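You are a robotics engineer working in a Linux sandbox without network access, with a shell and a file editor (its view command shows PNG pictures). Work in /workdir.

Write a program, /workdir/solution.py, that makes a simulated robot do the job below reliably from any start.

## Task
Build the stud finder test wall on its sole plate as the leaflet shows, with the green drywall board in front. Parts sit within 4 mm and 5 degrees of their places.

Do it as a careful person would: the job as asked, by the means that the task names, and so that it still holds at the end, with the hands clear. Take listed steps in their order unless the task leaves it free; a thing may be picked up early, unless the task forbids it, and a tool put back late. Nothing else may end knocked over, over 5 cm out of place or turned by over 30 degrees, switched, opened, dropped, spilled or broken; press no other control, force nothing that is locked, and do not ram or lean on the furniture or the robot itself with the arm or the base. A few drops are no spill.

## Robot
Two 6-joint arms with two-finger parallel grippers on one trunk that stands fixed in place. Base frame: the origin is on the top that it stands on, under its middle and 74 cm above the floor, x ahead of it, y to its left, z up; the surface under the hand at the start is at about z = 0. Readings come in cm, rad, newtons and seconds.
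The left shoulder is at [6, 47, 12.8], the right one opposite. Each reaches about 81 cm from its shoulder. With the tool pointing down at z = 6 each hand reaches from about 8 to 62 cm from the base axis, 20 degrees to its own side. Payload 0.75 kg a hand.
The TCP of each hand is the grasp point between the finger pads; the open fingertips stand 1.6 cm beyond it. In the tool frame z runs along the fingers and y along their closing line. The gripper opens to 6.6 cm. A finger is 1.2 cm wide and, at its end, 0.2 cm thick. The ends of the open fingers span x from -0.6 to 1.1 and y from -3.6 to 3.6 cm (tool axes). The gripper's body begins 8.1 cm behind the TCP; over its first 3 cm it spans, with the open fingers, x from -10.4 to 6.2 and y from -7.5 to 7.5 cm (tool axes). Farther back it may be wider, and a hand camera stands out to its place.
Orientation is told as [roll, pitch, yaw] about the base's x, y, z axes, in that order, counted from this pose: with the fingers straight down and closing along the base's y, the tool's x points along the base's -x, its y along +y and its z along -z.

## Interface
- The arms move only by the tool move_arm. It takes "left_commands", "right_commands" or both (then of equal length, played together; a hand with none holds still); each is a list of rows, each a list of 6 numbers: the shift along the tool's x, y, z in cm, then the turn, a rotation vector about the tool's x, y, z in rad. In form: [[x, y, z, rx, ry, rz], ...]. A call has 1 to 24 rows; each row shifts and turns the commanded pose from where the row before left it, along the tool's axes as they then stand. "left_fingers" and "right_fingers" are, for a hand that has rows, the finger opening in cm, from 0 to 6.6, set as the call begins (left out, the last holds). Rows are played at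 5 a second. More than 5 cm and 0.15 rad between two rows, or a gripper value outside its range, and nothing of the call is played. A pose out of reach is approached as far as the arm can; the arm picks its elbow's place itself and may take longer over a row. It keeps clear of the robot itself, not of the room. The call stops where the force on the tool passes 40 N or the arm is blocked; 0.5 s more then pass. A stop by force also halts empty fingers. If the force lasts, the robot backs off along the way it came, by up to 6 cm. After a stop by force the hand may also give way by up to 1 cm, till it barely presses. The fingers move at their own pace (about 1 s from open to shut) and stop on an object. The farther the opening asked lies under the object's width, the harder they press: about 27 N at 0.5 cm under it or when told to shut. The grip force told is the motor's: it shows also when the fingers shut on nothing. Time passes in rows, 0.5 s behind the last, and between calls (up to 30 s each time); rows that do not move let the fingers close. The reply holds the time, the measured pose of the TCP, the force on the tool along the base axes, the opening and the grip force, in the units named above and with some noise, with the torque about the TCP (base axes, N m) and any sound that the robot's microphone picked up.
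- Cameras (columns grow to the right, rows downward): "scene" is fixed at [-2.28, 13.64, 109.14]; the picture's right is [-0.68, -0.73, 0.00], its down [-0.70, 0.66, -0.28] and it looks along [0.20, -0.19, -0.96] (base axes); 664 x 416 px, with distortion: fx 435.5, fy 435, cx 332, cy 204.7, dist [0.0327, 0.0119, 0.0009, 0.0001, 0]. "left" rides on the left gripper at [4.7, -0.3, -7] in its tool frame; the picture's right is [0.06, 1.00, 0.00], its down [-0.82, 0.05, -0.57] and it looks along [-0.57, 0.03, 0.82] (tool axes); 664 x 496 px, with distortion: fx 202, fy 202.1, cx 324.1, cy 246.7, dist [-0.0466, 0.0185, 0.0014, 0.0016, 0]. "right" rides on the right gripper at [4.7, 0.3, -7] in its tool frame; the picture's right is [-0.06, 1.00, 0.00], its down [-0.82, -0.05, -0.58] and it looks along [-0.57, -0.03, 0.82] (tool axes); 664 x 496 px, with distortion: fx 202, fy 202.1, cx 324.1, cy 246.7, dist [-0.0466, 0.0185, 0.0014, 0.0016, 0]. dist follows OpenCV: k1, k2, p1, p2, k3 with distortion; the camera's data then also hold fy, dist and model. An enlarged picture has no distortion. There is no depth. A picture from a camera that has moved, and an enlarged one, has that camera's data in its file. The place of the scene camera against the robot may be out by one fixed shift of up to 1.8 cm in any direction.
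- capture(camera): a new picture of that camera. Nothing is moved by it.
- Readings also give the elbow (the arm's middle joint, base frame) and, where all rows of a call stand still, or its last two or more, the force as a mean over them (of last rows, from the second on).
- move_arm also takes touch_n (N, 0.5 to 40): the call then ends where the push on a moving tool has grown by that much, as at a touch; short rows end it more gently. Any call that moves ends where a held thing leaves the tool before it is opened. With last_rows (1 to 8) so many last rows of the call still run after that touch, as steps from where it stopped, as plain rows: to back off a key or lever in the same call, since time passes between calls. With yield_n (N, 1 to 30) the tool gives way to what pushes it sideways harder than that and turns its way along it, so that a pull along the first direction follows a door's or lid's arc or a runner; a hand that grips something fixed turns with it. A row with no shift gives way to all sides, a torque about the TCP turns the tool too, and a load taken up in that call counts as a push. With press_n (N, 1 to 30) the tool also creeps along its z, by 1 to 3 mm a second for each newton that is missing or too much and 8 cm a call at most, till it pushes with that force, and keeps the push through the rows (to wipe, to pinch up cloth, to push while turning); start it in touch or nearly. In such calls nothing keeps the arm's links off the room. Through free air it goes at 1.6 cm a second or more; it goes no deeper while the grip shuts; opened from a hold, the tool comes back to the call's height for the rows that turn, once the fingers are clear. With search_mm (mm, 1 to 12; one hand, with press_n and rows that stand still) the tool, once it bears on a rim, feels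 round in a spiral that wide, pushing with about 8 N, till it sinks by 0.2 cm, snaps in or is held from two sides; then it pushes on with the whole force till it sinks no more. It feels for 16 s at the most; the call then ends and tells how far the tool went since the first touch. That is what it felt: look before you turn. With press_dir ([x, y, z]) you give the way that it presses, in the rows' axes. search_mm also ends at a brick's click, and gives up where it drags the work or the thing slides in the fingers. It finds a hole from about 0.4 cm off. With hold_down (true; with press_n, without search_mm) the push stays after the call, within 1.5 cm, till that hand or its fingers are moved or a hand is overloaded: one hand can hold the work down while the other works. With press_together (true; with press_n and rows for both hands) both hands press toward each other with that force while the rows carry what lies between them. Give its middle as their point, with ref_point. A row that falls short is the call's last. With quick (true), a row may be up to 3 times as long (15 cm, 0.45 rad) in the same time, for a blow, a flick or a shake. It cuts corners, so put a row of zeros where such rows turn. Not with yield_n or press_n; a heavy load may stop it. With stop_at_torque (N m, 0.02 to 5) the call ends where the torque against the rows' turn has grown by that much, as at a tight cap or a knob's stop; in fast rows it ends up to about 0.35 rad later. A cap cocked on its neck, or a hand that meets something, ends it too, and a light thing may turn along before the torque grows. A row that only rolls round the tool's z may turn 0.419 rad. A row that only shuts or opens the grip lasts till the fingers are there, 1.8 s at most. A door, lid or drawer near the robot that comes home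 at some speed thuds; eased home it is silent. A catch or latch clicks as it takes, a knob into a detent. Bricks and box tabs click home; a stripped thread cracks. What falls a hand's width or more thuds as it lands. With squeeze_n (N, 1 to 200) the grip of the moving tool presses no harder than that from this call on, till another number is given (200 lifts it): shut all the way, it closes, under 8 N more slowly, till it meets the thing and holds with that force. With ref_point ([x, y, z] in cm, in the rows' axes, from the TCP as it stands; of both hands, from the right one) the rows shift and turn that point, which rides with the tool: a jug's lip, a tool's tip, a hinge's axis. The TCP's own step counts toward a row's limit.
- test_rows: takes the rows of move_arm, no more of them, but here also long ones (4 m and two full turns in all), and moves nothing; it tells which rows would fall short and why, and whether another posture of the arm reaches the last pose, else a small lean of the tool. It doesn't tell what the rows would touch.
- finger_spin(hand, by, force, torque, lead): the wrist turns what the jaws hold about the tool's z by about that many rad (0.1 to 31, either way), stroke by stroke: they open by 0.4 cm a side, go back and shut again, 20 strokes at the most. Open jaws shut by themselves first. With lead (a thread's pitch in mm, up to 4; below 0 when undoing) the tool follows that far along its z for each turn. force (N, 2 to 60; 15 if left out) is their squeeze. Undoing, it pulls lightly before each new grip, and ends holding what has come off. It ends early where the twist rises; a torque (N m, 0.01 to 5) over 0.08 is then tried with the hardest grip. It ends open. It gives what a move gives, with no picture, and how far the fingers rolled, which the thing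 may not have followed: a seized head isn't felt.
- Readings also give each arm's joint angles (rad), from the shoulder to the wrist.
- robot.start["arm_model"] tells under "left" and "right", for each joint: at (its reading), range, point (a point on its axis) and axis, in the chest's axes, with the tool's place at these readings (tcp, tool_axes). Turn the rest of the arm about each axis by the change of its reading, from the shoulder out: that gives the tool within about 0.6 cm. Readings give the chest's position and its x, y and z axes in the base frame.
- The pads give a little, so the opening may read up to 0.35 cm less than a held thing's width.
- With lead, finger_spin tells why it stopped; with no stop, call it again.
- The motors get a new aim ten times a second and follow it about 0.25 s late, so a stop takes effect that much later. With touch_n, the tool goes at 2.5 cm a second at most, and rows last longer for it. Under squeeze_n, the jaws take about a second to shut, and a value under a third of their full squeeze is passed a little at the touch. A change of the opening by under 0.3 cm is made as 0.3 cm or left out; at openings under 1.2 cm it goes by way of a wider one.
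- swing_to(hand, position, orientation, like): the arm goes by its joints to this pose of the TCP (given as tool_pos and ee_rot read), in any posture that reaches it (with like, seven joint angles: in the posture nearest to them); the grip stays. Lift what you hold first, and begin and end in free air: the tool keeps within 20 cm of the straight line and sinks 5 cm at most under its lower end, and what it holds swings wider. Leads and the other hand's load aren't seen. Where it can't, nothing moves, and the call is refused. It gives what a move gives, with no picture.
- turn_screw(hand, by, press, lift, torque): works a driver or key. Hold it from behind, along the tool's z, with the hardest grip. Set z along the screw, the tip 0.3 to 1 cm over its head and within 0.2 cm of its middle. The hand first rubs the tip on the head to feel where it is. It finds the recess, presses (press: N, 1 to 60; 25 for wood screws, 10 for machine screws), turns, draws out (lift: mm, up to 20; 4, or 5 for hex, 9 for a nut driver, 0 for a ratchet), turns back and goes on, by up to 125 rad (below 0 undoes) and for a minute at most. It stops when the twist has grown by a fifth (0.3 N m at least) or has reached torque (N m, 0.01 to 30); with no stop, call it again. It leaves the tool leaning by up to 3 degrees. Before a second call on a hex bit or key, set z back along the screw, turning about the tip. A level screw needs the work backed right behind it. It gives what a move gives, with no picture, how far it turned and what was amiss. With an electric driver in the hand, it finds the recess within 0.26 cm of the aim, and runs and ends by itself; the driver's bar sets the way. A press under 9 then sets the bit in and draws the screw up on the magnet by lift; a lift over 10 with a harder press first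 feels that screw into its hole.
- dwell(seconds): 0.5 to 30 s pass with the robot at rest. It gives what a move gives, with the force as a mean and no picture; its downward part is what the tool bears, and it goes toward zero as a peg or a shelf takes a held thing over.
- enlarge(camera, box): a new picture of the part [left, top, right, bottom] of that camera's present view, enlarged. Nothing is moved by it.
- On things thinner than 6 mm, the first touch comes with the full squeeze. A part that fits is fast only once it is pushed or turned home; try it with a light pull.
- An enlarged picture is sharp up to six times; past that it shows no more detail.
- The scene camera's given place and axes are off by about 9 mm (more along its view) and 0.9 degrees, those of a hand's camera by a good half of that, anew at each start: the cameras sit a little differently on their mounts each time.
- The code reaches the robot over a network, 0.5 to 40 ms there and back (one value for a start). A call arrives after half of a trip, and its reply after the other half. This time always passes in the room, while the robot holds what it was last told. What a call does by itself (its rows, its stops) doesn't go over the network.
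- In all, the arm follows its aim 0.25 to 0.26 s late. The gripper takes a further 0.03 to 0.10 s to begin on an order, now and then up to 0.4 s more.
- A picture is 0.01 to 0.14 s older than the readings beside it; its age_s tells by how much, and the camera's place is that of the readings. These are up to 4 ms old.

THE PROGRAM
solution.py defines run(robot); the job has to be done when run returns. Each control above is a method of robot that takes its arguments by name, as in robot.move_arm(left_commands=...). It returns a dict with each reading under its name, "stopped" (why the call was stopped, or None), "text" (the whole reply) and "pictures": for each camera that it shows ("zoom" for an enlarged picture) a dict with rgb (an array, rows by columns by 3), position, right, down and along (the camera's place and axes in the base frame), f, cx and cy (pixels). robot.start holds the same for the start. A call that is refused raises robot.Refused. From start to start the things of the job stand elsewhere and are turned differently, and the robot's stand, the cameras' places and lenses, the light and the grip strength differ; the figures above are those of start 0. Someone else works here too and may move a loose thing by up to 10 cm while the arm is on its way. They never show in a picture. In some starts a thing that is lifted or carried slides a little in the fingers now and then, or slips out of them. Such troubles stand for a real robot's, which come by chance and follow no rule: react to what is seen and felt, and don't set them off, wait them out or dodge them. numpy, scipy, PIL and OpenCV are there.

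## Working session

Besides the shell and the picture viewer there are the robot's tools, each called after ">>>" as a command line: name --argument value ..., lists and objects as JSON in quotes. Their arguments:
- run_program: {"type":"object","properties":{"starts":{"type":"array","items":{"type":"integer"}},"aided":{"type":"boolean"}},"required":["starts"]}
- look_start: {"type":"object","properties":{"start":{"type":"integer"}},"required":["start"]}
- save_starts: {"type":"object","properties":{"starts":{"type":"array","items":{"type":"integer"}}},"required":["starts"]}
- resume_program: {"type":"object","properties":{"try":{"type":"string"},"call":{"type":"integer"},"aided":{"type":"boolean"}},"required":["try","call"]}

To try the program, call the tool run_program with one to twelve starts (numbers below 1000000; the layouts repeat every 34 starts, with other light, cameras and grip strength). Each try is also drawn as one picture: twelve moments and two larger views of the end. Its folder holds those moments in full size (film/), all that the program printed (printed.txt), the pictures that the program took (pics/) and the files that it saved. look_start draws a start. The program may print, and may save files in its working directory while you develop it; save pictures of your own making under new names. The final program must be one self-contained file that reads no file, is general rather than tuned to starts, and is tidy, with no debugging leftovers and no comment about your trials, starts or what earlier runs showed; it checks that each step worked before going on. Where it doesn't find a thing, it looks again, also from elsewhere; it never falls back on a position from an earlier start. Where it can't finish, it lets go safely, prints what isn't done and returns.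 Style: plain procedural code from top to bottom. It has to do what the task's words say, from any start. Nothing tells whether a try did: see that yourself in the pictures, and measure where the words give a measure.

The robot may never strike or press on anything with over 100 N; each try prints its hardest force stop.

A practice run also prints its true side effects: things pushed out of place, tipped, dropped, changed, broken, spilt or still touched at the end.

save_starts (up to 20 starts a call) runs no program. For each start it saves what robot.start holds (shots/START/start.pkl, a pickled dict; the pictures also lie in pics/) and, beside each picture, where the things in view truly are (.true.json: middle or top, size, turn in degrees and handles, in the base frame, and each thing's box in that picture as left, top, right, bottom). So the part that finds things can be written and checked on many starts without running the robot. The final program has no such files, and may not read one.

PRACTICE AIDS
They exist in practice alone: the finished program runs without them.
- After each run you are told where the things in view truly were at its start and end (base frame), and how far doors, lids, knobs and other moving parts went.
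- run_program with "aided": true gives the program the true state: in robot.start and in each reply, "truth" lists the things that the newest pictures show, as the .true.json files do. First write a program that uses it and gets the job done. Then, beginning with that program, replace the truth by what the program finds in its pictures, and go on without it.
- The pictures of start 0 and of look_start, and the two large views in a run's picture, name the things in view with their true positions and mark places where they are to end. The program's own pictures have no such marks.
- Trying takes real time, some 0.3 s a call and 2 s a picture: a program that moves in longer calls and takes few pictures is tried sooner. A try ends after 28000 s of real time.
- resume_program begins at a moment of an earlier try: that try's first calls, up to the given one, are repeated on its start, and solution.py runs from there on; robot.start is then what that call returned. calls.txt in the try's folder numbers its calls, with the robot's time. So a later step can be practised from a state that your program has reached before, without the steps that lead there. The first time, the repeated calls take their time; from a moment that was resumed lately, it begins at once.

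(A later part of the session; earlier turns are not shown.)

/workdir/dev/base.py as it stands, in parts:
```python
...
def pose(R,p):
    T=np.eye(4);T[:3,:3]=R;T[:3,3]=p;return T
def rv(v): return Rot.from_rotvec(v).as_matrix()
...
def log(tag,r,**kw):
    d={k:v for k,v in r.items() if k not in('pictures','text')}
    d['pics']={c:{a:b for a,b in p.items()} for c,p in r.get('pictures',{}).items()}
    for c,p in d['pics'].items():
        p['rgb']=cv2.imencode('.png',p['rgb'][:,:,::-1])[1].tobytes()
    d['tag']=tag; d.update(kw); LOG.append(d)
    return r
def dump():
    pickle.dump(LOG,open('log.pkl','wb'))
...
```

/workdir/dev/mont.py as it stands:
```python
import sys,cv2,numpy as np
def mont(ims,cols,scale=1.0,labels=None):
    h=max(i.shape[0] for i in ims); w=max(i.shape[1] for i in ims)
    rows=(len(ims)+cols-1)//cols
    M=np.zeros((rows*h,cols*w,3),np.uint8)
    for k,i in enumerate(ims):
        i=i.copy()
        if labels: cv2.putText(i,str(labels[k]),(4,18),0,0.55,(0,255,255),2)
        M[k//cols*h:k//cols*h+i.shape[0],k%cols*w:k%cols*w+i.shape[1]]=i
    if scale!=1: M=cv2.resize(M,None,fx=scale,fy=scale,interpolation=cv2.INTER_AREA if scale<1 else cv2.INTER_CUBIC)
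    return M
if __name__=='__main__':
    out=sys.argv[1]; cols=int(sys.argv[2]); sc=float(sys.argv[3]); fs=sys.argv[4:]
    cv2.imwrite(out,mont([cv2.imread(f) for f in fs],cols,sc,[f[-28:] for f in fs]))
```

```bash
cd /workdir && cat runs/004_start4/printed.txt | head -40; ls runs/004_start4 ; python3 dev/mont.py /tmp/m1.png 4 0.75 $(ls runs/004_start4/pics/*_left.png | tail -15) $(ls runs/004_start4/pics/*_right.png | tail -15|head -5)
```

```text
left cmd [25. 25. 30.] err [ 0.06 -0.1  -0.46] [ 0.63 -0.   -0.11] None [] [-3.9, 3.9, -4.2] 2.0 1.08
clock: 2.0
left_tool_pos: [25.06, 24.9, 29.54]
left_ee_rot: [0.011, 0.0, -0.002]
left_wrist_force: [-3.9, 3.9, -4.2]
left_ft_torque: [-0.05, -0.05, -0.05]
left_opening: 6.61
left_grip_force: 0.1
left_joint angles: [0.864, -0.197, 0.0, 1.562, -0.007, 1.785, 0.86]
left_elbow: [5.98, 47.01, 43.39]
right_tool_pos: [31.39, -43.53, 25.28]
right_ee_rot: [-0.005, 0.016, 0.003]
right_wrist_force: [-1.9, -0.4, -0.9]
right_ft_torque: [0.04, -0.06, 0.04]
right_opening: 6.61
right_grip_force: 0.1
right_joint angles: [0.138, -0.326, 0.0, 1.826, -0.002, 1.66, 0.134]
right_elbow: [2.11, -47.49, 43.09]
left joints allow a turn about the tool's z of: [3.84, -2.094]
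chest position: [0.01, -0.01, 12.8]
chest axes: [[1.0, 0.0, 0.0], [0.0, 1.0, 0.0], [0.0, 0.0, 1.0]]
left cmd [22. 15. 30.] err [-0.28  0.02 -0.55] [ 0.92 -0.12 -0.11] None [] [-3.1, 5.4, -4.8] 3.2 0.6
left cmd [22. 10. 30.] err [ 0.17  0.14 -0.45] [ 1.08 -0.49  0.52] None [] [-2.4, 6.6, -5.6] 5.6 1.13
left cmd [24.  5. 28.] err [-0.09 -0.31 -0.9 ] [ 1.7  -0.39 -0.08] None [] [2.3, -8.8, 3.7] 7.2 0.75
left cmd [24.  0. 26.] err [ 0.11  0.19 -0.74] [ 1.57 -0.59 -0.47] None [] [-2.0, 7.5, -4.0] 10.7 1.79
left cmd [24. -6. 22.] err [-0.01  0.08 -0.24] [ 0.74 -1.02  0.26] None [] [0.3, -1.7, 3.6] 14.1 1.65
left cmd [24. -6. 22.] err [-0.08  0.   -0.59] [ 1.12 -1.08 -0.59] None [] [0.0, -0.7, 1.0] 16.1 0.97
left cmd [22.  0. 18.] err [-0.03  0.09 -0.65] [ 1.2  -0.81 -0.39] None [] [-3.5, 10.6, -2.6] 18.6 1.36
left cmd [24.  0. 12.] err [0.03 0.01 0.  ] [ 0.52 -1.09  0.23] None [] [0.2, -1.6, 2.1] 19.6 0.49
left cmd [24. -8. 12.] err [ 0.33  0.45 -0.86] [ 1.53 -0.52 -0.09] None [] [-1.1, 6.5, -1.0] 20.9 0.66
left cmd [24. -8. 12.] err [ 0.08  0.09 -1.88] [ 2.11 -0.31 -0.09] None [] [2.5, -10.6, -0.9] 24.3 1.64
left cmd [22.  0. 22.] err [ 0.01 -0.21 -1.68] [ 2.28 -0.58 -0.54] None [] [0.9, -3.0, -1.1] 30.9 0.88
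left cmd [22.  0. 22.] err [ 0.06  0.12 -0.66] [ 1.18 -0.44  0.61] None [] [-3.0, 11.1, -4.5] 32.9 0.99
left cmd [18. 20. 26.] err [ 0.15 -0.44 -0.54] [ 0.69 -0.8   0.41] None [] [1.3, -5.7, 2.6] 35.0 0.96
left cmd [14. 22. 22.] err [ 0.26 -0.07 -0.44] [ 0.58 -0.8   0.73] None [] [2.0, -4.8, 2.8] 38.4 1.68
left cmd [14. 30. 26.] err [ 0.03 -0.18 -0.16] [ 0.17 -0.92 -0.57] None [] [2.2, -3.8, 3.1] 41.8 1.74
left cmd [32. 42. 30.] err [-0.32 -0.16 -0.05] [0.11 0.   0.11] None [] [-3.5, 0.3, -4.8] 43.5 0.98
right cmd [ 25. -30.  30.] err [-0.15 -0.32 -0.26] [-0.69  0.17  0.12] None [] [-3.0, -3.6, -4.4] 44.9 0.66
right cmd [ 22. -15.  30.] err [-0.11 -0.23 -0.52] [-0.8  -0.23  0.28] None [] [-2.7, -5.8, -5.1] 46.2 0.67
right cmd [ 22. -10.  30.] err [ 0.17 -0.16 -0.47] [-1.1  -0.29 -0.58] None [] [-3.4, -6.6, -6.3] 48.6 1.1
calls.txt
film
film.png
log.pkl
pics
printed.txt
solution.py
```

View /tmp/m1.png

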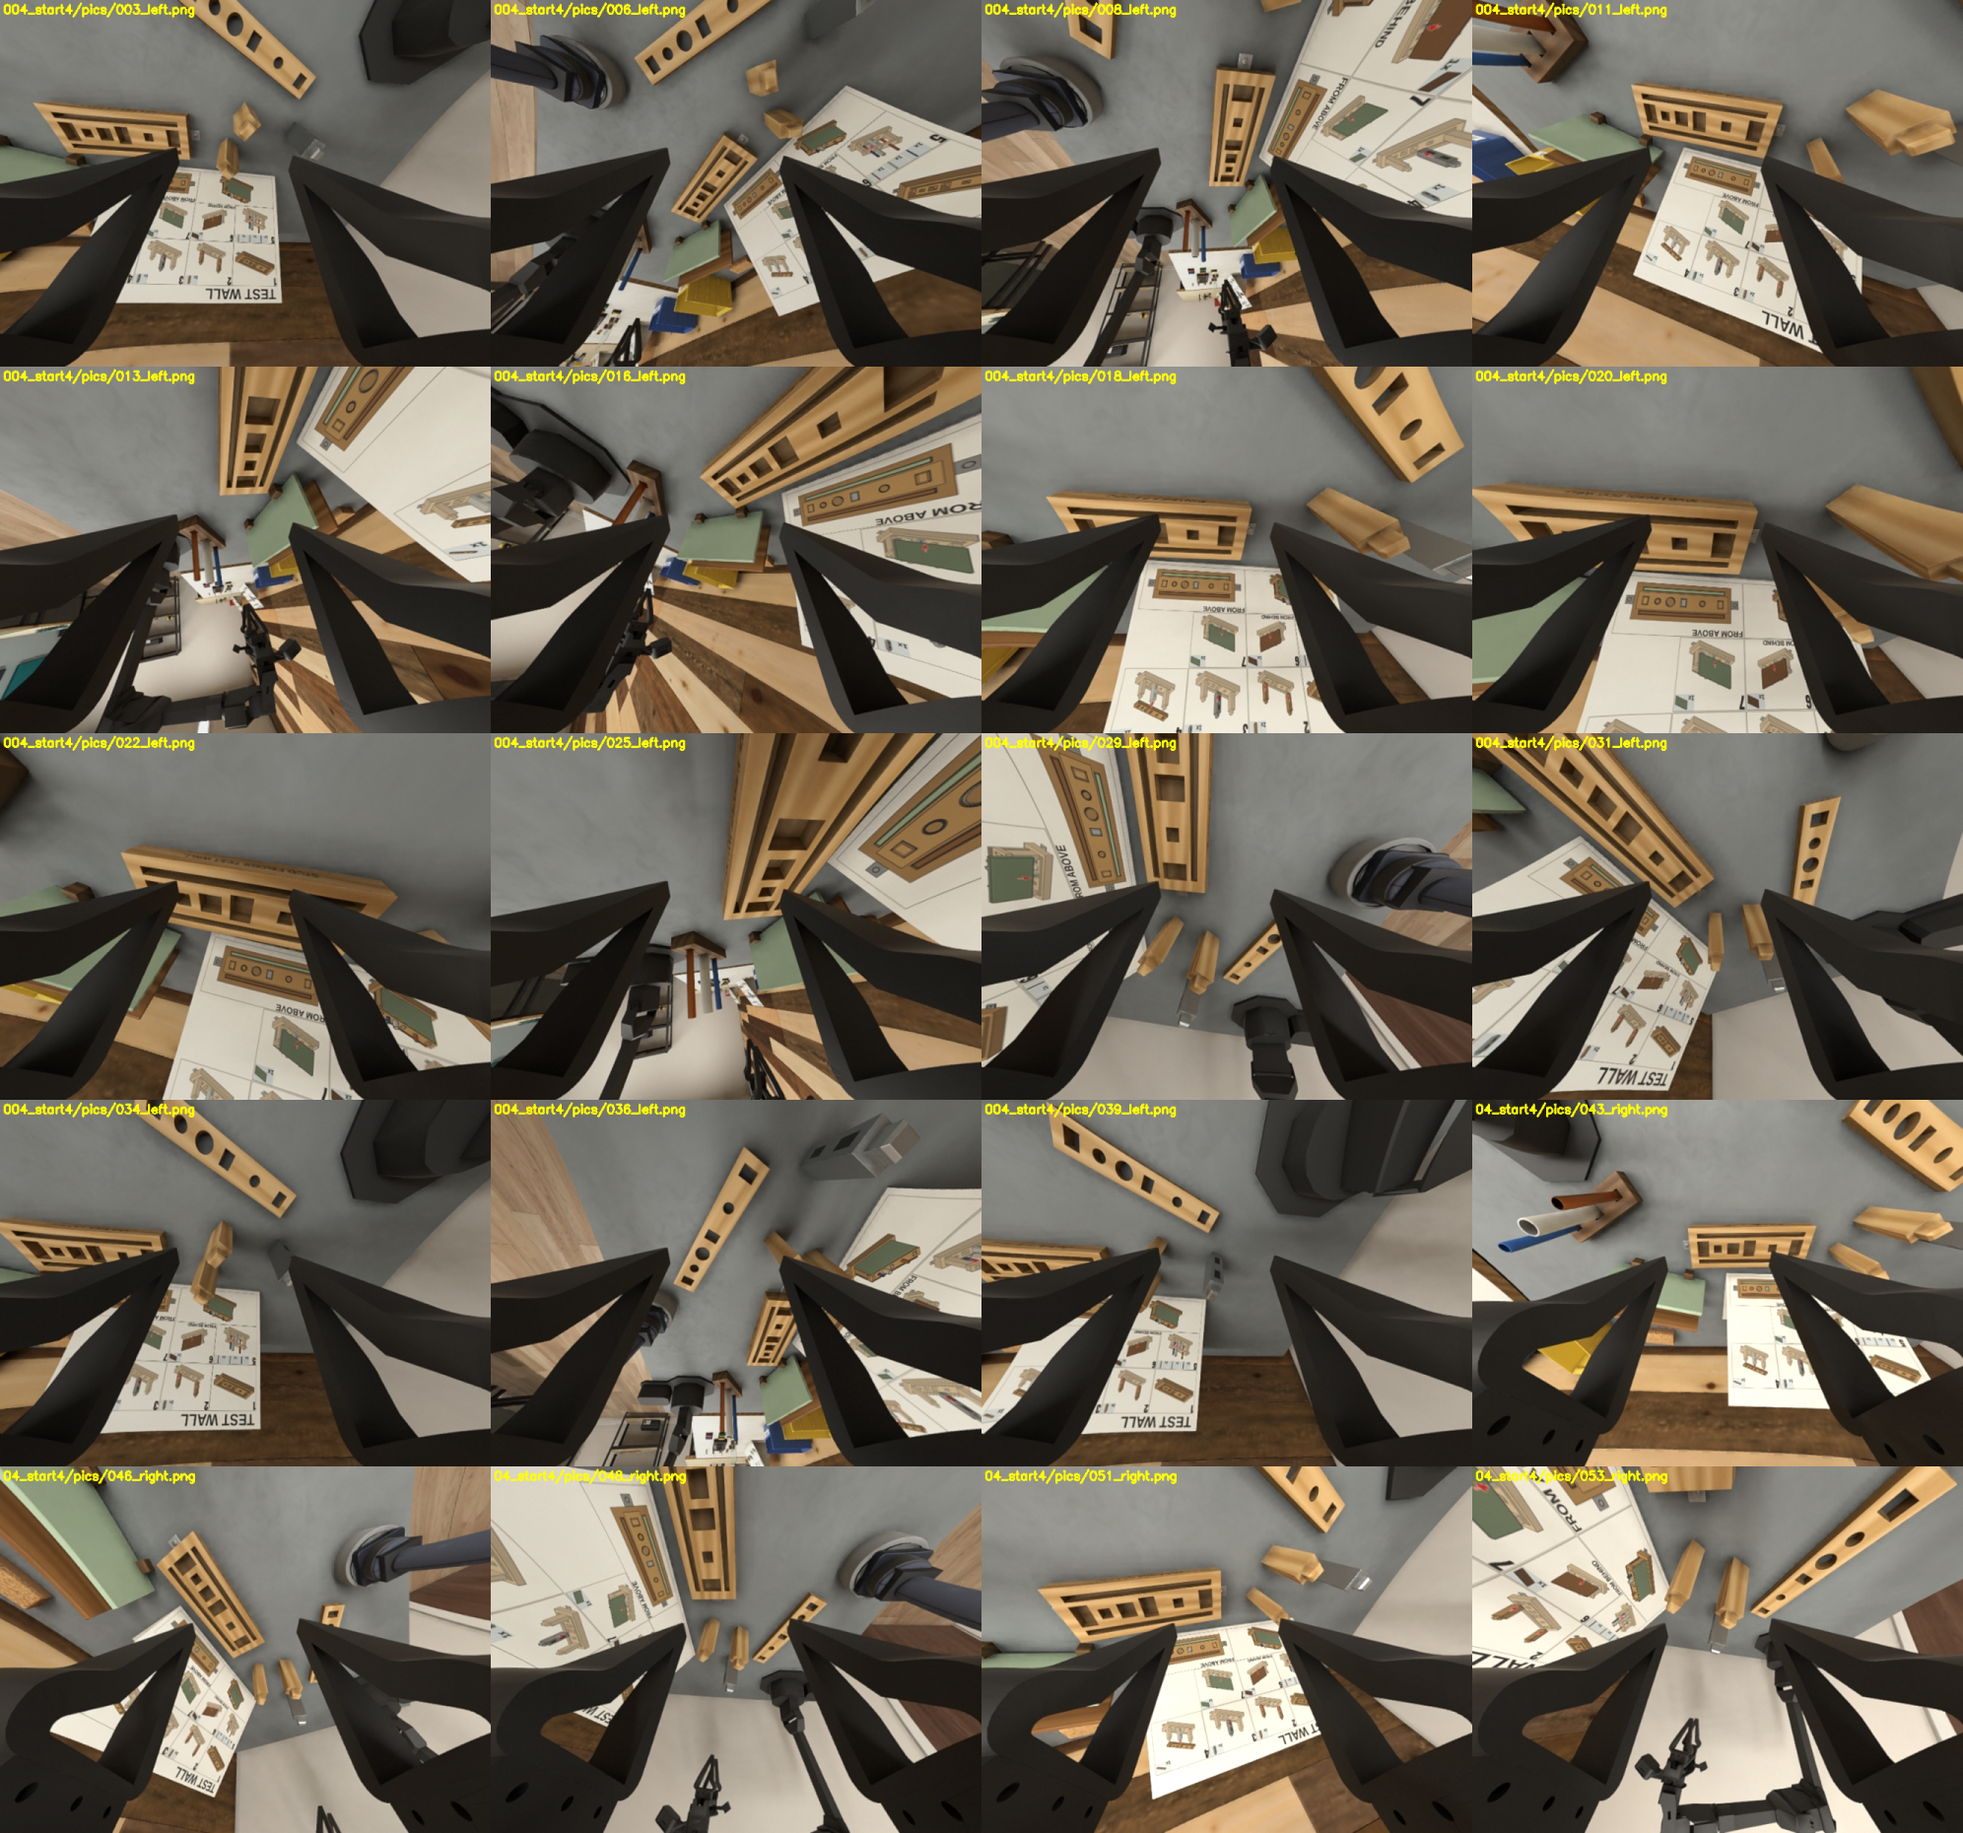

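```bash
cd /workdir && cat > dev/vis0.py <<'E'
import json,cv2,numpy as np
def loadpic(f):
    c=json.load(open(f[:-4]+'.json')); c['rgb']=cv2.imread(f)[:,:,::-1].copy()
    for k in('position','right','down','along'): c[k]=np.array(c[k],float)
    return c
def camT(c):
    R=np.stack([c['right'],c['down'],c['along']],1); U,_,V=np.linalg.svd(R); T=np.eye(4); T[:3,:3]=U@V; T[:3,3]=c['position']; return T
def proj(c,P,T=None):
    T=camT(c) if T is None else T
    X=(np.asarray(P,float)-T[:3,3])@T[:3,:3]; x=X[...,0]/X[...,2]; y=X[...,1]/X[...,2]
    k1,k2,p1,p2,k3=c.get('dist',[0]*5); r2=x*x+y*y; s=1+r2*(k1+r2*(k2+r2*k3))
    return np.stack([c['cx']+c['f']*(x*s+2*p1*x*y+p2*(r2+2*x*x)),c['cy']+c.get('fy',c['f'])*(y*s+p1*(r2+2*y*y)+2*p2*x*y)],-1)
def ray(c,uv,T=None):
    T=camT(c) if T is None else T
    K=np.array([[c['f'],0,c['cx']],[0,c.get('fy',c['f']),c['cy']],[0,0,1]])
    n=cv2.undistortPoints(np.asarray(uv,float).reshape(-1,1,2),K,np.array(c.get('dist',[0.]*5),float)).reshape(-1,2)
    return np.c_[n,np.ones(len(n))]@T[:3,:3].T
def back(c,uv,z,T=None):
    T=camT(c) if T is None else T
    d=ray(c,uv,T); return T[:3,3]+d*((z-T[2,3])/d[:,2])[:,None]
E
python3 - <<'E'
import sys; sys.path.insert(0,'dev')
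from vis0 import *
np.set_printoptions(precision=2,suppress=True)
c=loadpic('runs/003_start4/pics/008_zoom.png')
P=back(c,[[44,246],[571,69],[606,156],[68,339]],1.8); print(P,[np.linalg.norm(P[i]-P[(i+1)%4]) for i in range(4)],P.mean(0))
c=loadpic('runs/003_start4/pics/007_zoom.png')
for z in (2.5,3,3.5):
    P=back(c,[[139,266],[432,29],[538,104],[245,355]],z); print(z,P,[np.linalg.norm(P[i]-P[(i+1)%4]) for i in range(4)],P.mean(0))
print(back(c,[[248,384],[535,135]],0))
ims=[cv2.resize(cv2.imread('runs/003_start4/pics/007_zoom.png')[10:400,120:560],None,fx=2.2,fy=2.2,interpolation=cv2.INTER_CUBIC),
cv2.resize(cv2.imread('runs/003_start4/pics/009_zoom.png')[20:410,150:470],None,fx=2.2,fy=2.2,interpolation=cv2.INTER_CUBIC)]
cv2.imwrite('/tmp/m1.png',np.hstack(ims))
E
```

```text
[[20.7  28.32  1.8 ]
 [ 9.39  4.87  1.8 ]
 [ 5.22  6.96  1.8 ]
 [16.61 30.28  1.8 ]] [np.float64(26.03942998079631), np.float64(4.666292513059337), np.float64(25.94813281228841), np.float64(4.5369350253565885)] [12.98 17.61  1.8 ]
2.5 [[ 36.56   4.86   2.5 ]
 [ 36.85 -23.76   2.5 ]
 [ 26.81 -23.88   2.5 ]
 [ 26.71   4.63   2.5 ]] [np.float64(28.625999603947964), np.float64(10.04549800445885), np.float64(28.509076761411873), np.float64(9.857561182824632)] [31.73 -9.54  2.5 ]
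3 [[ 36.28   5.05   3.  ]
 [ 36.57 -23.42   3.  ]
 [ 26.58 -23.54   3.  ]
 [ 26.48   4.82   3.  ]] [np.float64(28.47194729739352), np.float64(9.991437634184072), np.float64(28.35565368121914), np.float64(9.804512204335634)] [31.48 -9.27  3.  ]
3.5 [[ 36.     5.23   3.5 ]
 [ 36.29 -23.08   3.5 ]
 [ 26.35 -23.2    3.5 ]
 [ 26.25   5.     3.5 ]] [np.float64(28.317894990839065), np.float64(9.937377263909294), np.float64(28.202230601026432), np.float64(9.751463225846647)] [31.22 -9.01  3.5 ]
[[ 26.15   5.06   0.  ]
 [ 26.26 -23.28   0.  ]]
```

View /tmp/m1.png

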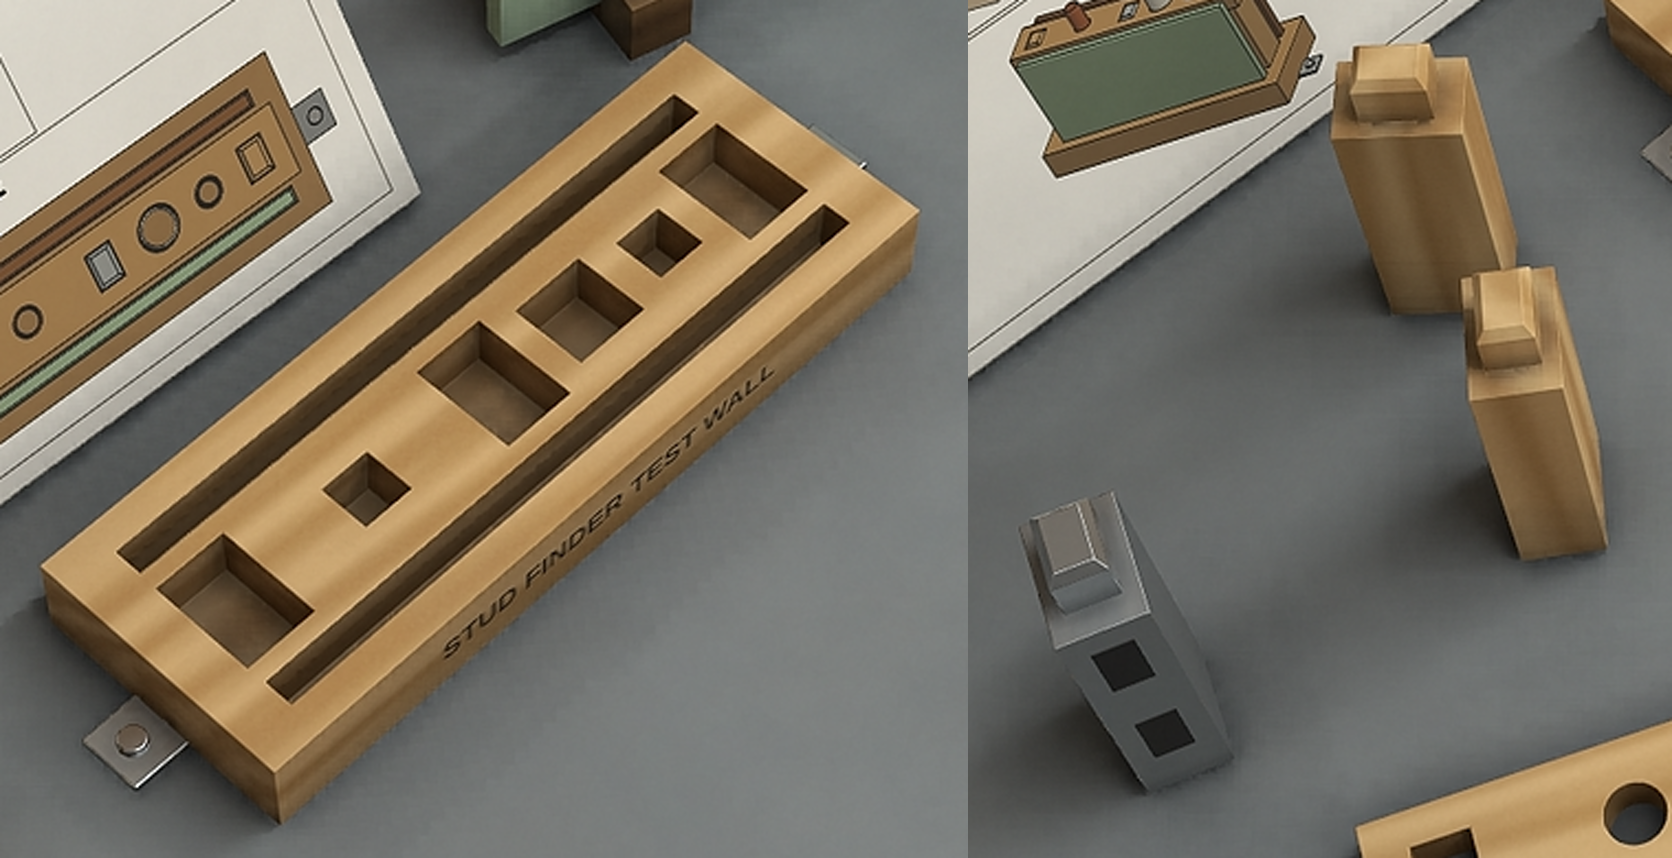

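```bash
cd /workdir && python3 - <<'E'
import sys; sys.path.insert(0,'dev')
from vis0 import *
np.set_printoptions(precision=2,suppress=True)
c=loadpic('runs/003_start4/pics/007_zoom.png')
Q=dict(outer=[(42,568),(686,42),(919,210),(276,765)],p1=[(157,589),(225,534),(314,610),(247,667)],cu=[(322,489),(368,452),(411,488),(366,526)],st=[(416,373),(480,321),(569,393),(508,445)],wh=[(518,309),(578,259),(643,310),(583,362)],bl=[(616,244),(658,208),(702,242),(660,277)],p2=[(658,171),(716,123),(807,189),(750,237)],back=[(117,552),(674,95),(698,111),(137,571)],front=[(267,683),(825,205),(850,222),(290,702)])
f=lambda q:(np.array(q)+.5)/2.2-.5+[120,10]
z=3.4
O=back(c,f(Q['outer']),z); o=O.mean(0); X=O[1]+O[2]-O[0]-O[3]; X/=np.linalg.norm(X); Y=np.cross([0,0,1],X)
print(o,np.degrees(np.arctan2(X[1],X[0])))
for k,q in Q.items():
    P=back(c,f(q),z)-o; P=np.c_[P@X,P@Y]; print(k,P.mean(0),(P[1,0]+P[2,0]-P[0,0]-P[3,0])/2,(P[0,1]+P[1,1]-P[2,1]-P[3,1])/2)
def hz(top,bot,z):
    P=back(c,f([top]),z)[0]; zs=np.arange(-1,z,0.01); uv=proj(c,np.c_[np.tile(P[:2],(len(zs),1)),zs]); return zs[np.argmin(np.linalg.norm(uv-f([bot]),axis=1))]
print('bottom',hz((276,765),(281,824),z),hz((919,210),(912,272),z),'pocket',hz((225,534),(228,571),z),hz((480,321),(482,358),z),hz((578,259),(578,298),z),hz((658,208),(657,244),z),hz((674,95),(672,130),z))
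c=loadpic('runs/003_start4/pics/008_zoom.png')
f=lambda q:np.array(q)-[664,830]
O=back(c,f([(708,1076),(1235,899),(1270,986),(732,1169)]),1.8); o=O.mean(0); X=O[1]+O[2]-O[0]-O[3]; X/=np.linalg.norm(X); Y=np.cross([0,0,1],X)
for q in ([(741,1088),(778,1076),(791,1124),(753,1137)],[(966,1013),(1002,1001),(1018,1048),(981,1060)],[(1183,939),(1218,928),(1236,974),(1200,986)],[(860,1068),(880,1048),(900,1068),(880,1088)],[(1040,1003),(1069,975),(1099,1003),(1069,1032)],[(1122,978),(1141,960),(1161,978),(1141,997)]):
    P=back(c,f(q),1.8)-o; P=np.c_[P@X,P@Y]; print(P.mean(0),(P[1,0]+P[2,0]-P[0,0]-P[3,0])/2,(P[0,1]+P[1,1]-P[2,1]-P[3,1])/2,np.linalg.norm(P[0]-P[2]))
E
```

```text
[31.21 -8.98  3.4 ] -89.36704986216904
outer [-0. -0.] 28.344193753232926 9.909682632107526
p1 [-11.03  -0.02] 2.732749338111751 3.8329735189554137
cu [-5.55  0.  ] 1.91191024848733 1.8777053718453947
st [-0.09  0.  ] 2.7455755102445853 3.8813124301701105
wh [ 3.81 -0.01] 2.740150543456539 2.83417907644232
bl [7.45 0.02] 1.9626177733633305 1.898080250424876
p2 [10.95  0.05] 2.735238211235613 3.8961339924554235
back [-0.02  3.26] 24.61561046446417 0.9654980047973687
front [-0.07 -3.23] 24.608692788431547 0.9785022660627738
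bottom -0.01999999999999913 0.2300000000000011 pocket 1.4000000000000021 1.4800000000000022 1.3900000000000023 1.570000000000002 1.6500000000000021
[-10.85   0.01] 1.7529610172248073 2.3765672712359063 2.949922867308235
[-0.06 -0.01] 1.7774541939997384 2.4047181412420815 2.996148021676354
[10.79 -0.  ] 1.798939759341815 2.4642942850234566 3.0355657847094712
[-5.46 -0.01] 1.1289241299003843 1.21897508420113 1.8421803428245465
[3.77 0.03] 1.7574324219009791 1.7849717431404066 2.7675296239992058
[7.38 0.06] 1.1837169430617198 1.1726498472143674 1.8425058632475784
```

```bash
cd /workdir && cat > dev/ef.py <<'E'
import sys,pickle; sys.path.insert(0,'/workdir/dev')
from vis0 import *
from base import *
from scipy.optimize import least_squares
np.set_printoptions(precision=2,suppress=True,linewidth=200)
def se3(v): return pose(rv(v[3:6]),v[:3])
def inv(T): return pose(T[:3,:3].T,-T[:3,:3].T@T[:3,3])
def vec6(T): return np.r_[T[:3,3],Rot.from_matrix(T[:3,:3]).as_rotvec()]
def flat(x,y,a,z=0): return pose(rv([0,0,a]),[x,y,z])
def app(T,P): return np.asarray(P)@T[:3,:3].T+T[:3,3]
def loadlog(f):
    L=pickle.load(open(f,'rb'))
    for d in L:
        for p in d['pics'].values(): p['rgb']=cv2.imdecode(np.frombuffer(p['rgb'],np.uint8),1)[:,:,::-1].copy()
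    return L
def seg(a,b,n,out,pol):
    t=(np.arange(n)+.5)/n*.84+.08 if n<8 else (np.arange(n)+.5)/n*.96+.02
    a=np.array(a,float);b=np.array(b,float)
    return np.c_[a+t[:,None]*(b-a),np.tile((b-a)/np.linalg.norm(b-a),(n,1)),np.tile(out,(n,1)),np.full(n,pol)]
def rect(cx,cy,w,h,z,nw,nh,pol):
    return np.vstack([seg([cx-w/2,cy+s*h/2,z],[cx+w/2,cy+s*h/2,z],nw,[0,s,0],pol) for s in(-1,1)]+[seg([cx+s*w/2,cy-h/2,z],[cx+s*w/2,cy+h/2,z],nh,[s,0,0],pol) for s in(-1,1)])
def circ(cx,cy,r,z,n,pol):
    a=np.arange(n)*2*np.pi/n; c,s,o=np.cos(a),np.sin(a),np.zeros(n)
    return np.c_[cx+r*c,cy+r*s,o+z,-s,c,o,c,s,o,o+pol]
def sole_pts(D):
    H=D['H']
    E=[rect(0,0,D['L'],D['W'],H,40,14,-1)]
    for x in(-D['xp'],D['xs'],D['xp2']): E.append(rect(x,0,D['pw'],D['ph'],H,4,6,1))
    for x,w in((D['xc'],D['sw']),(D['xw'],D['ww']),(D['xb'],D['sw'])): E.append(rect(x,0,w,w,H,4,4,1))
    for s in(-1,1): E.append(rect(0,s*D['sy'],D['sl'],D['st'],H,36,2,1))
    return np.vstack(E)
def top_pts(D):
    H=1.8
    E=[rect(0,0,26,4.6,H,36,7,-1)]
    for x in(-D['xp'],D['xs'],D['xp2']): E.append(rect(x,0,D['hw'],D['hh'],H,4,4,1))
    for x,w in((D['xc'],D['hd']),(D['xw'],D['hD']),(D['xb'],D['hd'])): E.append(circ(x,0,w/2,H,14,1))
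    return np.vstack(E)
D0=dict(H=3.3,L=28.3,W=9.9,xp=10.9,xp2=10.9,xs=0,pw=2.74,ph=3.9,xc=-5.45,xw=3.8,xb=7.45,sw=1.9,ww=2.8,sy=3.25,sl=24.6,st=1.0,hw=1.78,hh=2.4,hd=1.85,hD=2.77)
def measure(c,Tc,To,E,R,mask=None):
    P=app(To,E[:,:3]); uv=proj(c,P,Tc); t=proj(c,P+.01*E[:,3:6]@To[:3,:3].T,Tc)-uv; t/=np.linalg.norm(t,axis=1)[:,None]
    n=np.c_[t[:,1],-t[:,0]]; o=proj(c,P+.01*E[:,6:9]@To[:3,:3].T,Tc)-uv; n*=np.sign((n*o).sum(1))[:,None]
    if 'g' not in c: c['g']=cv2.GaussianBlur(c['rgb'].astype(np.float32),(0,0),.6)
    h,w=c['g'].shape[:2]; X=app(inv(Tc),P)
    ok=(X[:,2]>1)&(np.hypot(X[:,0],X[:,1])<2.2*X[:,2])&(uv[:,0]>3)&(uv[:,0]<w-4)&(uv[:,1]>3)&(uv[:,1]<h-4)
    s=np.arange(-R-2,R+2.01,.5); prof=0
    for k in(-1,0,1):
        m=(uv[:,None]+k*t[:,None]+s[None,:,None]*n[:,None]).astype(np.float32)
        prof=prof+cv2.remap(c['g'],m[...,0],m[...,1],cv2.INTER_LINEAR,borderMode=cv2.BORDER_REPLICATE)/3
    g=(prof[:,2:,0]-prof[:,:-2,0])*E[:,9:10]; s=s[1:-1]
    pk=(g[:,1:-1]>=g[:,2:])&(g[:,1:-1]>g[:,:-2])&(g[:,1:-1]>3)
    sc=pk*np.minimum(g[:,1:-1],20)*np.exp(-.5*(s[1:-1]/R)**2)
    i=sc.argmax(1)+1; a=np.arange(len(i)); ok&=sc.max(1)>0
    den=g[a,i-1]-2*g[a,i]+g[a,i+1]; off=s[i]+.25*(g[a,i-1]-g[a,i+1])/np.where(den<0,den,-1)
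    for k in(-5,5):
        p=prof[a,np.clip(i+1+k,0,prof.shape[1]-1)]; ok&=~((p.max(1)<65)&(p[:,0]-p[:,2]<.3*p[:,0]))
    return uv+off[:,None]*n,n,ok
def fitcam(c,Tc,objs,radii=(10,6,4,2.5,2),sig=(1.5,.08),T0=None):
    T0=Tc if T0 is None else T0
    x=vec6(inv(T0)@Tc); S=np.repeat(sig,3)
    for R in radii:
        M=[measure(c,T0@se3(x),To,E,R) for To,E in objs]
        P=np.vstack([app(To,E[:,:3])[m[2]] for (To,E),m in zip(objs,M)]); u=np.vstack([m[0][m[2]] for m in M]); n=np.vstack([m[1][m[2]] for m in M])
        if len(P)<10: return T0,0
        f=lambda x:((proj(c,P,T0@se3(x))-u)*n).sum(1)
        for it in range(5):
            r=f(x); J=np.stack([(f(x+1e-5*e)-r)/1e-5 for e in np.eye(6)],1); w=1/(1+(r/(.2*R))**2)**2
            x=x-np.linalg.solve(J.T@(J*w[:,None])+np.diag(1/S**2),J.T@(w*r)+x/S**2)
    return T0@se3(x),int((abs(f(x))<.7).sum())
def fitcam_multi(c,Tc,objs):
    best=(Tc,-1)
    for a in np.radians([-6,-4,-2,0,2,4,6]):
        for b in np.radians([-6,-4,-2,0,2,4,6]):
            T,n=fitcam(c,Tc@se3(np.r_[0,0,0,a,b,0]),objs,radii=(6,4,2.5,2),T0=Tc)
            if n>best[1]: best=(T,n)
    return best
def draw(c,Tc,objs,s=2):
    im=cv2.resize(c['rgb'][:,:,::-1],None,fx=s,fy=s,interpolation=cv2.INTER_CUBIC)
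    for To,E in objs:
        P=app(To,E[:,:3]); P=P[app(inv(Tc),P)[:,2]>1]
        for u in (proj(c,P,Tc)+.5)*s-.5:
            if abs(u).max()<5000: cv2.circle(im,(int(u[0]*16),int(u[1]*16)),14,(255,0,255),-1,cv2.LINE_AA,4)
    return im
E
cat > dev/a1.py <<'E'
from ef import *
L=loadlog('/workdir/runs/004_start4/log.pkl')[1:]
So=flat(31.35,-8.3,np.radians(-89.4)); To=flat(13.1,18.3,np.radians(-116))
res=[];ims=[]
for d in L:
    c=d['pics'][d['tag']]; Tc=camT(c)
    T,n=fitcam_multi(c,Tc,[(So,sole_pts(D0))])
    T,n2=fitcam(c,T,[(So,sole_pts(D0)),(To,top_pts(D0))],radii=(5,4,3,2),T0=Tc)
    print(d['tag'],n,n2,T[:3,3]-Tc[:3,3],np.degrees(Rot.from_matrix(T[:3,:3]@Tc[:3,:3].T).as_rotvec()),np.array(d[d['tag']+'_joint angles']))
    res.append(T); ims.append(draw(c,T,[(So,sole_pts(D0)),(To,top_pts(D0))],1))
pickle.dump(res,open('/tmp/a1.pkl','wb'))
from mont import mont
cv2.imwrite('/tmp/m1.png',mont([i[:330] for i in ims],6,.5,range(99)))
E
cd dev && time python3 a1.py
```

```text
Traceback (most recent call last):
  File "/workdir/dev/a1.py", line 9, in <module>
    print(d['tag'],n,n2,T[:3,3]-Tc[:3,3],np.degrees(Rot.from_matrix(T[:3,:3]@Tc[:3,:3].T).as_rotvec()),np.array(d[d['tag']+'_joint angles']))
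                                                                                                                ~^^^^^^^^^^^^^^^^^^^^^^^^^^
KeyError: 'left_joint angles'

real	0m1.683s
user	0m1.534s
sys	0m0.146s
```

View /tmp/m1.png

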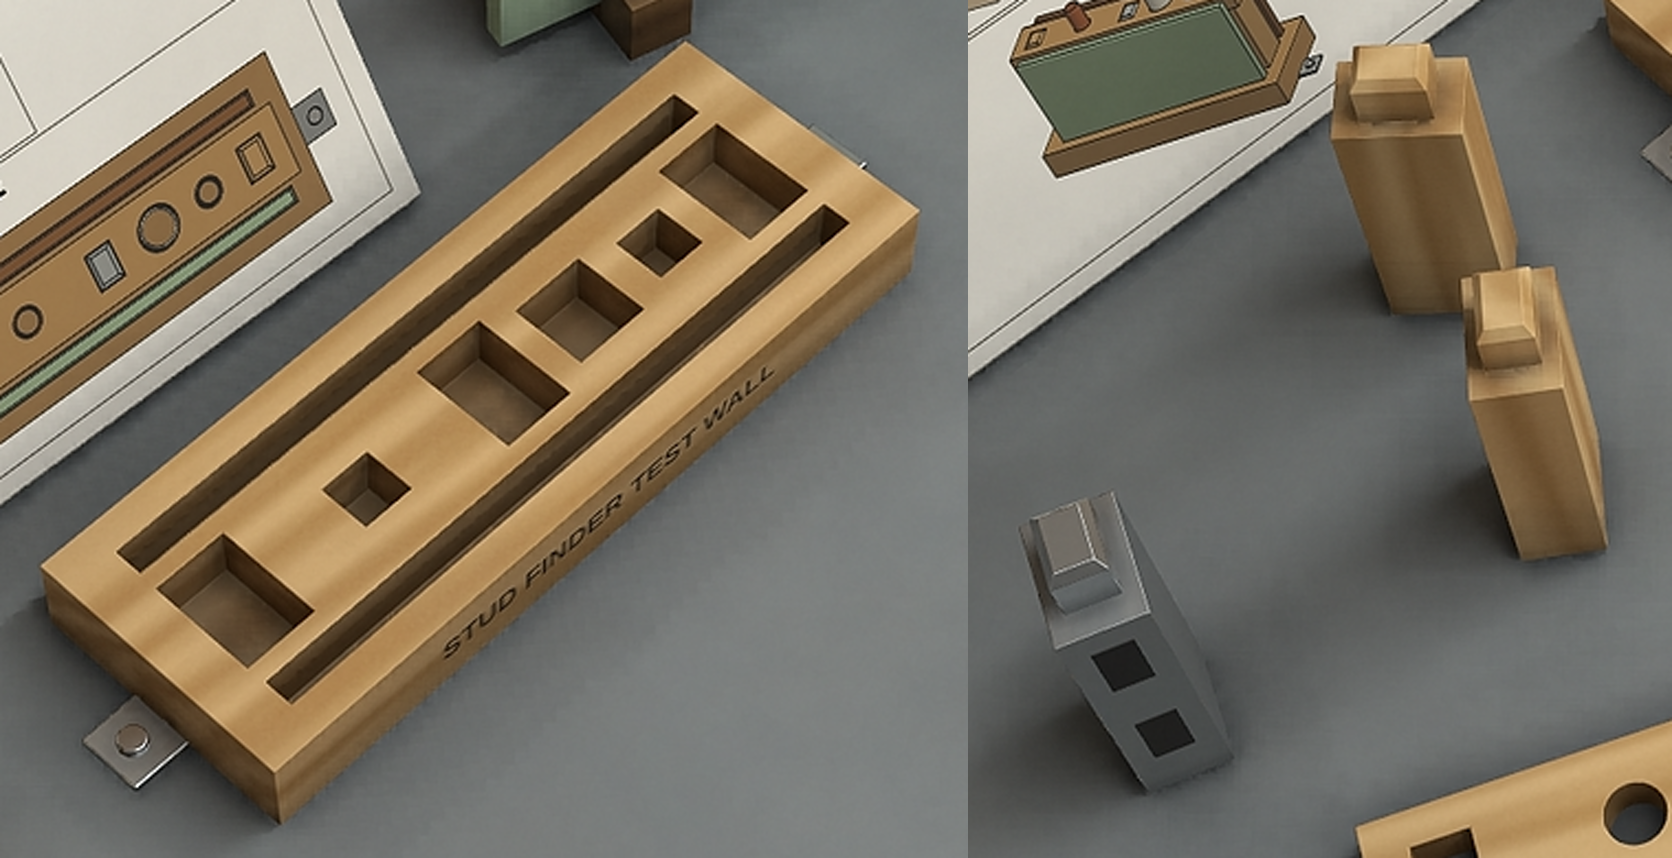

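```bash
cd /workdir/dev && python3 -c "
from ef import *
L=loadlog('/workdir/runs/004_start4/log.pkl')
print({k:v for k,v in L[1].items() if k!='pics'}); print({k:v for k,v in L[1]['pics']['left'].items() if k!='rgb'}); print(L[0]['arm_model'])
"
sed -i "s/,np.array(d\[d\['tag'\]+'_joint angles'\]))/)/" a1.py; time python3 a1.py
```

```text
{'stopped': None, 'taken': '', 'tag': 'left', 'cmd': array([[-1.,  0.,  0., 22.],
       [ 0.,  1.,  0., 15.],
       [ 0.,  0., -1., 30.],
       [ 0.,  0.,  0.,  1.]])}
{'position': array([16.89, 14.59, 36.49]), 'right': array([-0.06,  1.  ,  0.02]), 'down': array([0.82, 0.04, 0.58]), 'along': array([ 0.58,  0.05, -0.82]), 'f': 202.0, 'cx': 324.1, 'cy': 246.7, 'fy': 202.1, 'dist': array([-0.05,  0.02,  0.  ,  0.  ,  0.  ]), 'model': 'radial', 'age_s': 0.083}
{'left': {'at': [0.00436, -0.06528, 0.0, 1.58895, -0.00157, 1.63834, 0.00401], 'range': [[-3.05433, 3.05433], [-1.81514, 1.22173], [0.0, 0.0], [0.03491, 3.10669], [-3.05433, 3.05433], [-1.8326, 2.19911], [-3.05433, 3.05433]], 'point': [[6.0, 47.0, -4.8], [6.0, 47.0, 0.0], [6.0, 47.0, 0.0], [9.99, 46.98, 30.33], [29.96, 46.9, 31.27], [39.95, 46.85, 31.74], [39.74, 46.87, 21.27]], 'axis': [[0.0, 0.0, -1.0], [0.0043, 1.0, 0.0], [0.0, 0.0, 0.0], [0.0043, 1.0, 0.0], [-0.9989, 0.0043, -0.047], [0.0042, 1.0, 0.0015], [0.0204, -0.0016, 0.9998]], 'slides': [False, False, False, False, False, False, False], 'tcp': [39.55, 46.89, 11.77], 'tool_axes': [[-0.9998, -0.0006, 0.0196], [-0.0005, 1.0, 0.0016], [-0.0196, 0.0016, -0.9998]]}, 'right': {'at': [0.13753, -0.32585, 0.0, 1.82579, -0.00209, 1.65894, 0.13387], 'range': [[-3.05433, 3.05433], [-1.81514, 1.22173], [0.0, 0.0], [0.03491, 3.10669], [-3.05433, 3.05433], [-1.8326, 2.19911], [-3.05433, 3.05433]], 'point': [[6.0, -47.0, -4.8], [6.0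, -47.0, 0.0], [6.0, -47.0, 0.0], [2.08, -47.54, 30.33], [21.84, -44.81, 31.75], [31.72, -43.44, 32.45], [31.54, -43.49, 21.98]], 'axis': [[0.0, 0.0, 1.0], [-0.1371, 0.9906, 0.0], [0.0, 0.0, 0.0], [-0.1371, 0.9906, 0.0], [0.9881, 0.1368, 0.0707], [-0.137, 0.9906, -0.0021], [-0.0169, -0.0045, -0.9998]], 'slides': [False, False, False, False, False, False, False], 'tcp': [31.39, -43.53, 12.48], 'tool_axes': [[-0.9999, -0.0027, 0.0161], [-0.0028, 1.0, -0.0044], [-0.0161, -0.0045, -0.9999]]}}
left 312 401 [ 0.94  0.49 -0.34] [ 1.22 -1.64  2.61]
left 345 416 [ 0.9   0.1  -0.21] [ 0.57 -1.2   2.97]
left 348 355 [ 0.86 -0.54 -0.06] [ 0.85 -0.14  2.9 ]
left 333 331 [ 1.11 -0.01 -0.5 ] [ 0.7  -0.9   2.62]
left 210 211 [ 0.92 -0.69 -0.39] [-0.35  0.1   1.74]
left 259 257 [ 1.13 -0.61 -0.32] [ 0.06 -0.43  1.78]
left 212 307 [ 0.91  0.27 -0.43] [ 0.77 -1.88  2.05]
left 174 167 [ 0.79  0.06 -0.45] [ 1.12 -2.02  2.22]
left 209 209 [ 1.06 -0.01 -0.54] [ 0.89 -0.77  1.96]
left 175 175 [ 0.87 -0.92 -0.24] [0.15 0.24 1.52]
left 196 284 [ 0.6   0.19 -0.48] [ 1.52 -0.88  2.32]
left 268 375 [ 0.85  0.46 -0.39] [ 1.28 -1.52  2.73]
left 211 319 [ 0.71  0.41 -0.49] [ 1.09 -2.3   2.47]
left 319 459 [ 0.65 -0.11 -0.32] [ 0.7  -1.47  2.39]
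left 154 282 [ 0.4   0.42 -0.57] [ 1.45 -2.66  2.23]
right 312 421 [ 0.9  -1.03  0.84] [-0.8   1.32  1.95]
right 332 377 [ 0.99 -0.61  0.81] [-0.82  0.46  1.69]
right 200 333 [ 1.08 -0.44  0.79] [-0.76  0.1   1.62]
right 324 410 [ 0.78 -0.76  0.67] [-0.93  0.83  1.99]
right 16 29 [-0.04 -0.37 -0.66] [ 0.56 -3.43  0.11]
right 87 167 [ 0.83 -0.54  0.64] [-1.02 -0.14  1.6 ]
right 232 298 [ 0.59 -0.71  0.8 ] [-0.5   1.12  1.95]
right 185 184 [ 0.33 -0.81  0.77] [-0.48  0.9   2.24]
right 99 114 [ 0.48 -0.99  0.11] [-0.04  0.02  2.24]
right 30 132 [ 0.82 -0.07  0.54] [-0.67 -0.11  1.42]
right 309 344 [ 0.19 -0.28  0.6 ] [-0.13  1.05  2.39]
right 324 324 [ 0.01 -0.79  0.62] [-0.01  0.74  1.94]
right 242 302 [ 0.74 -0.84  0.82] [-0.72  1.06  1.85]
right 167 337 [ 0.89 -0.6   0.74] [-0.7   0.04  1.86]
right 117 135 [ 0.77 -1.21  0.75] [-0.4   1.1   2.32]
real	0m19.663s
user	0m19.545s
sys	0m0.276s
```

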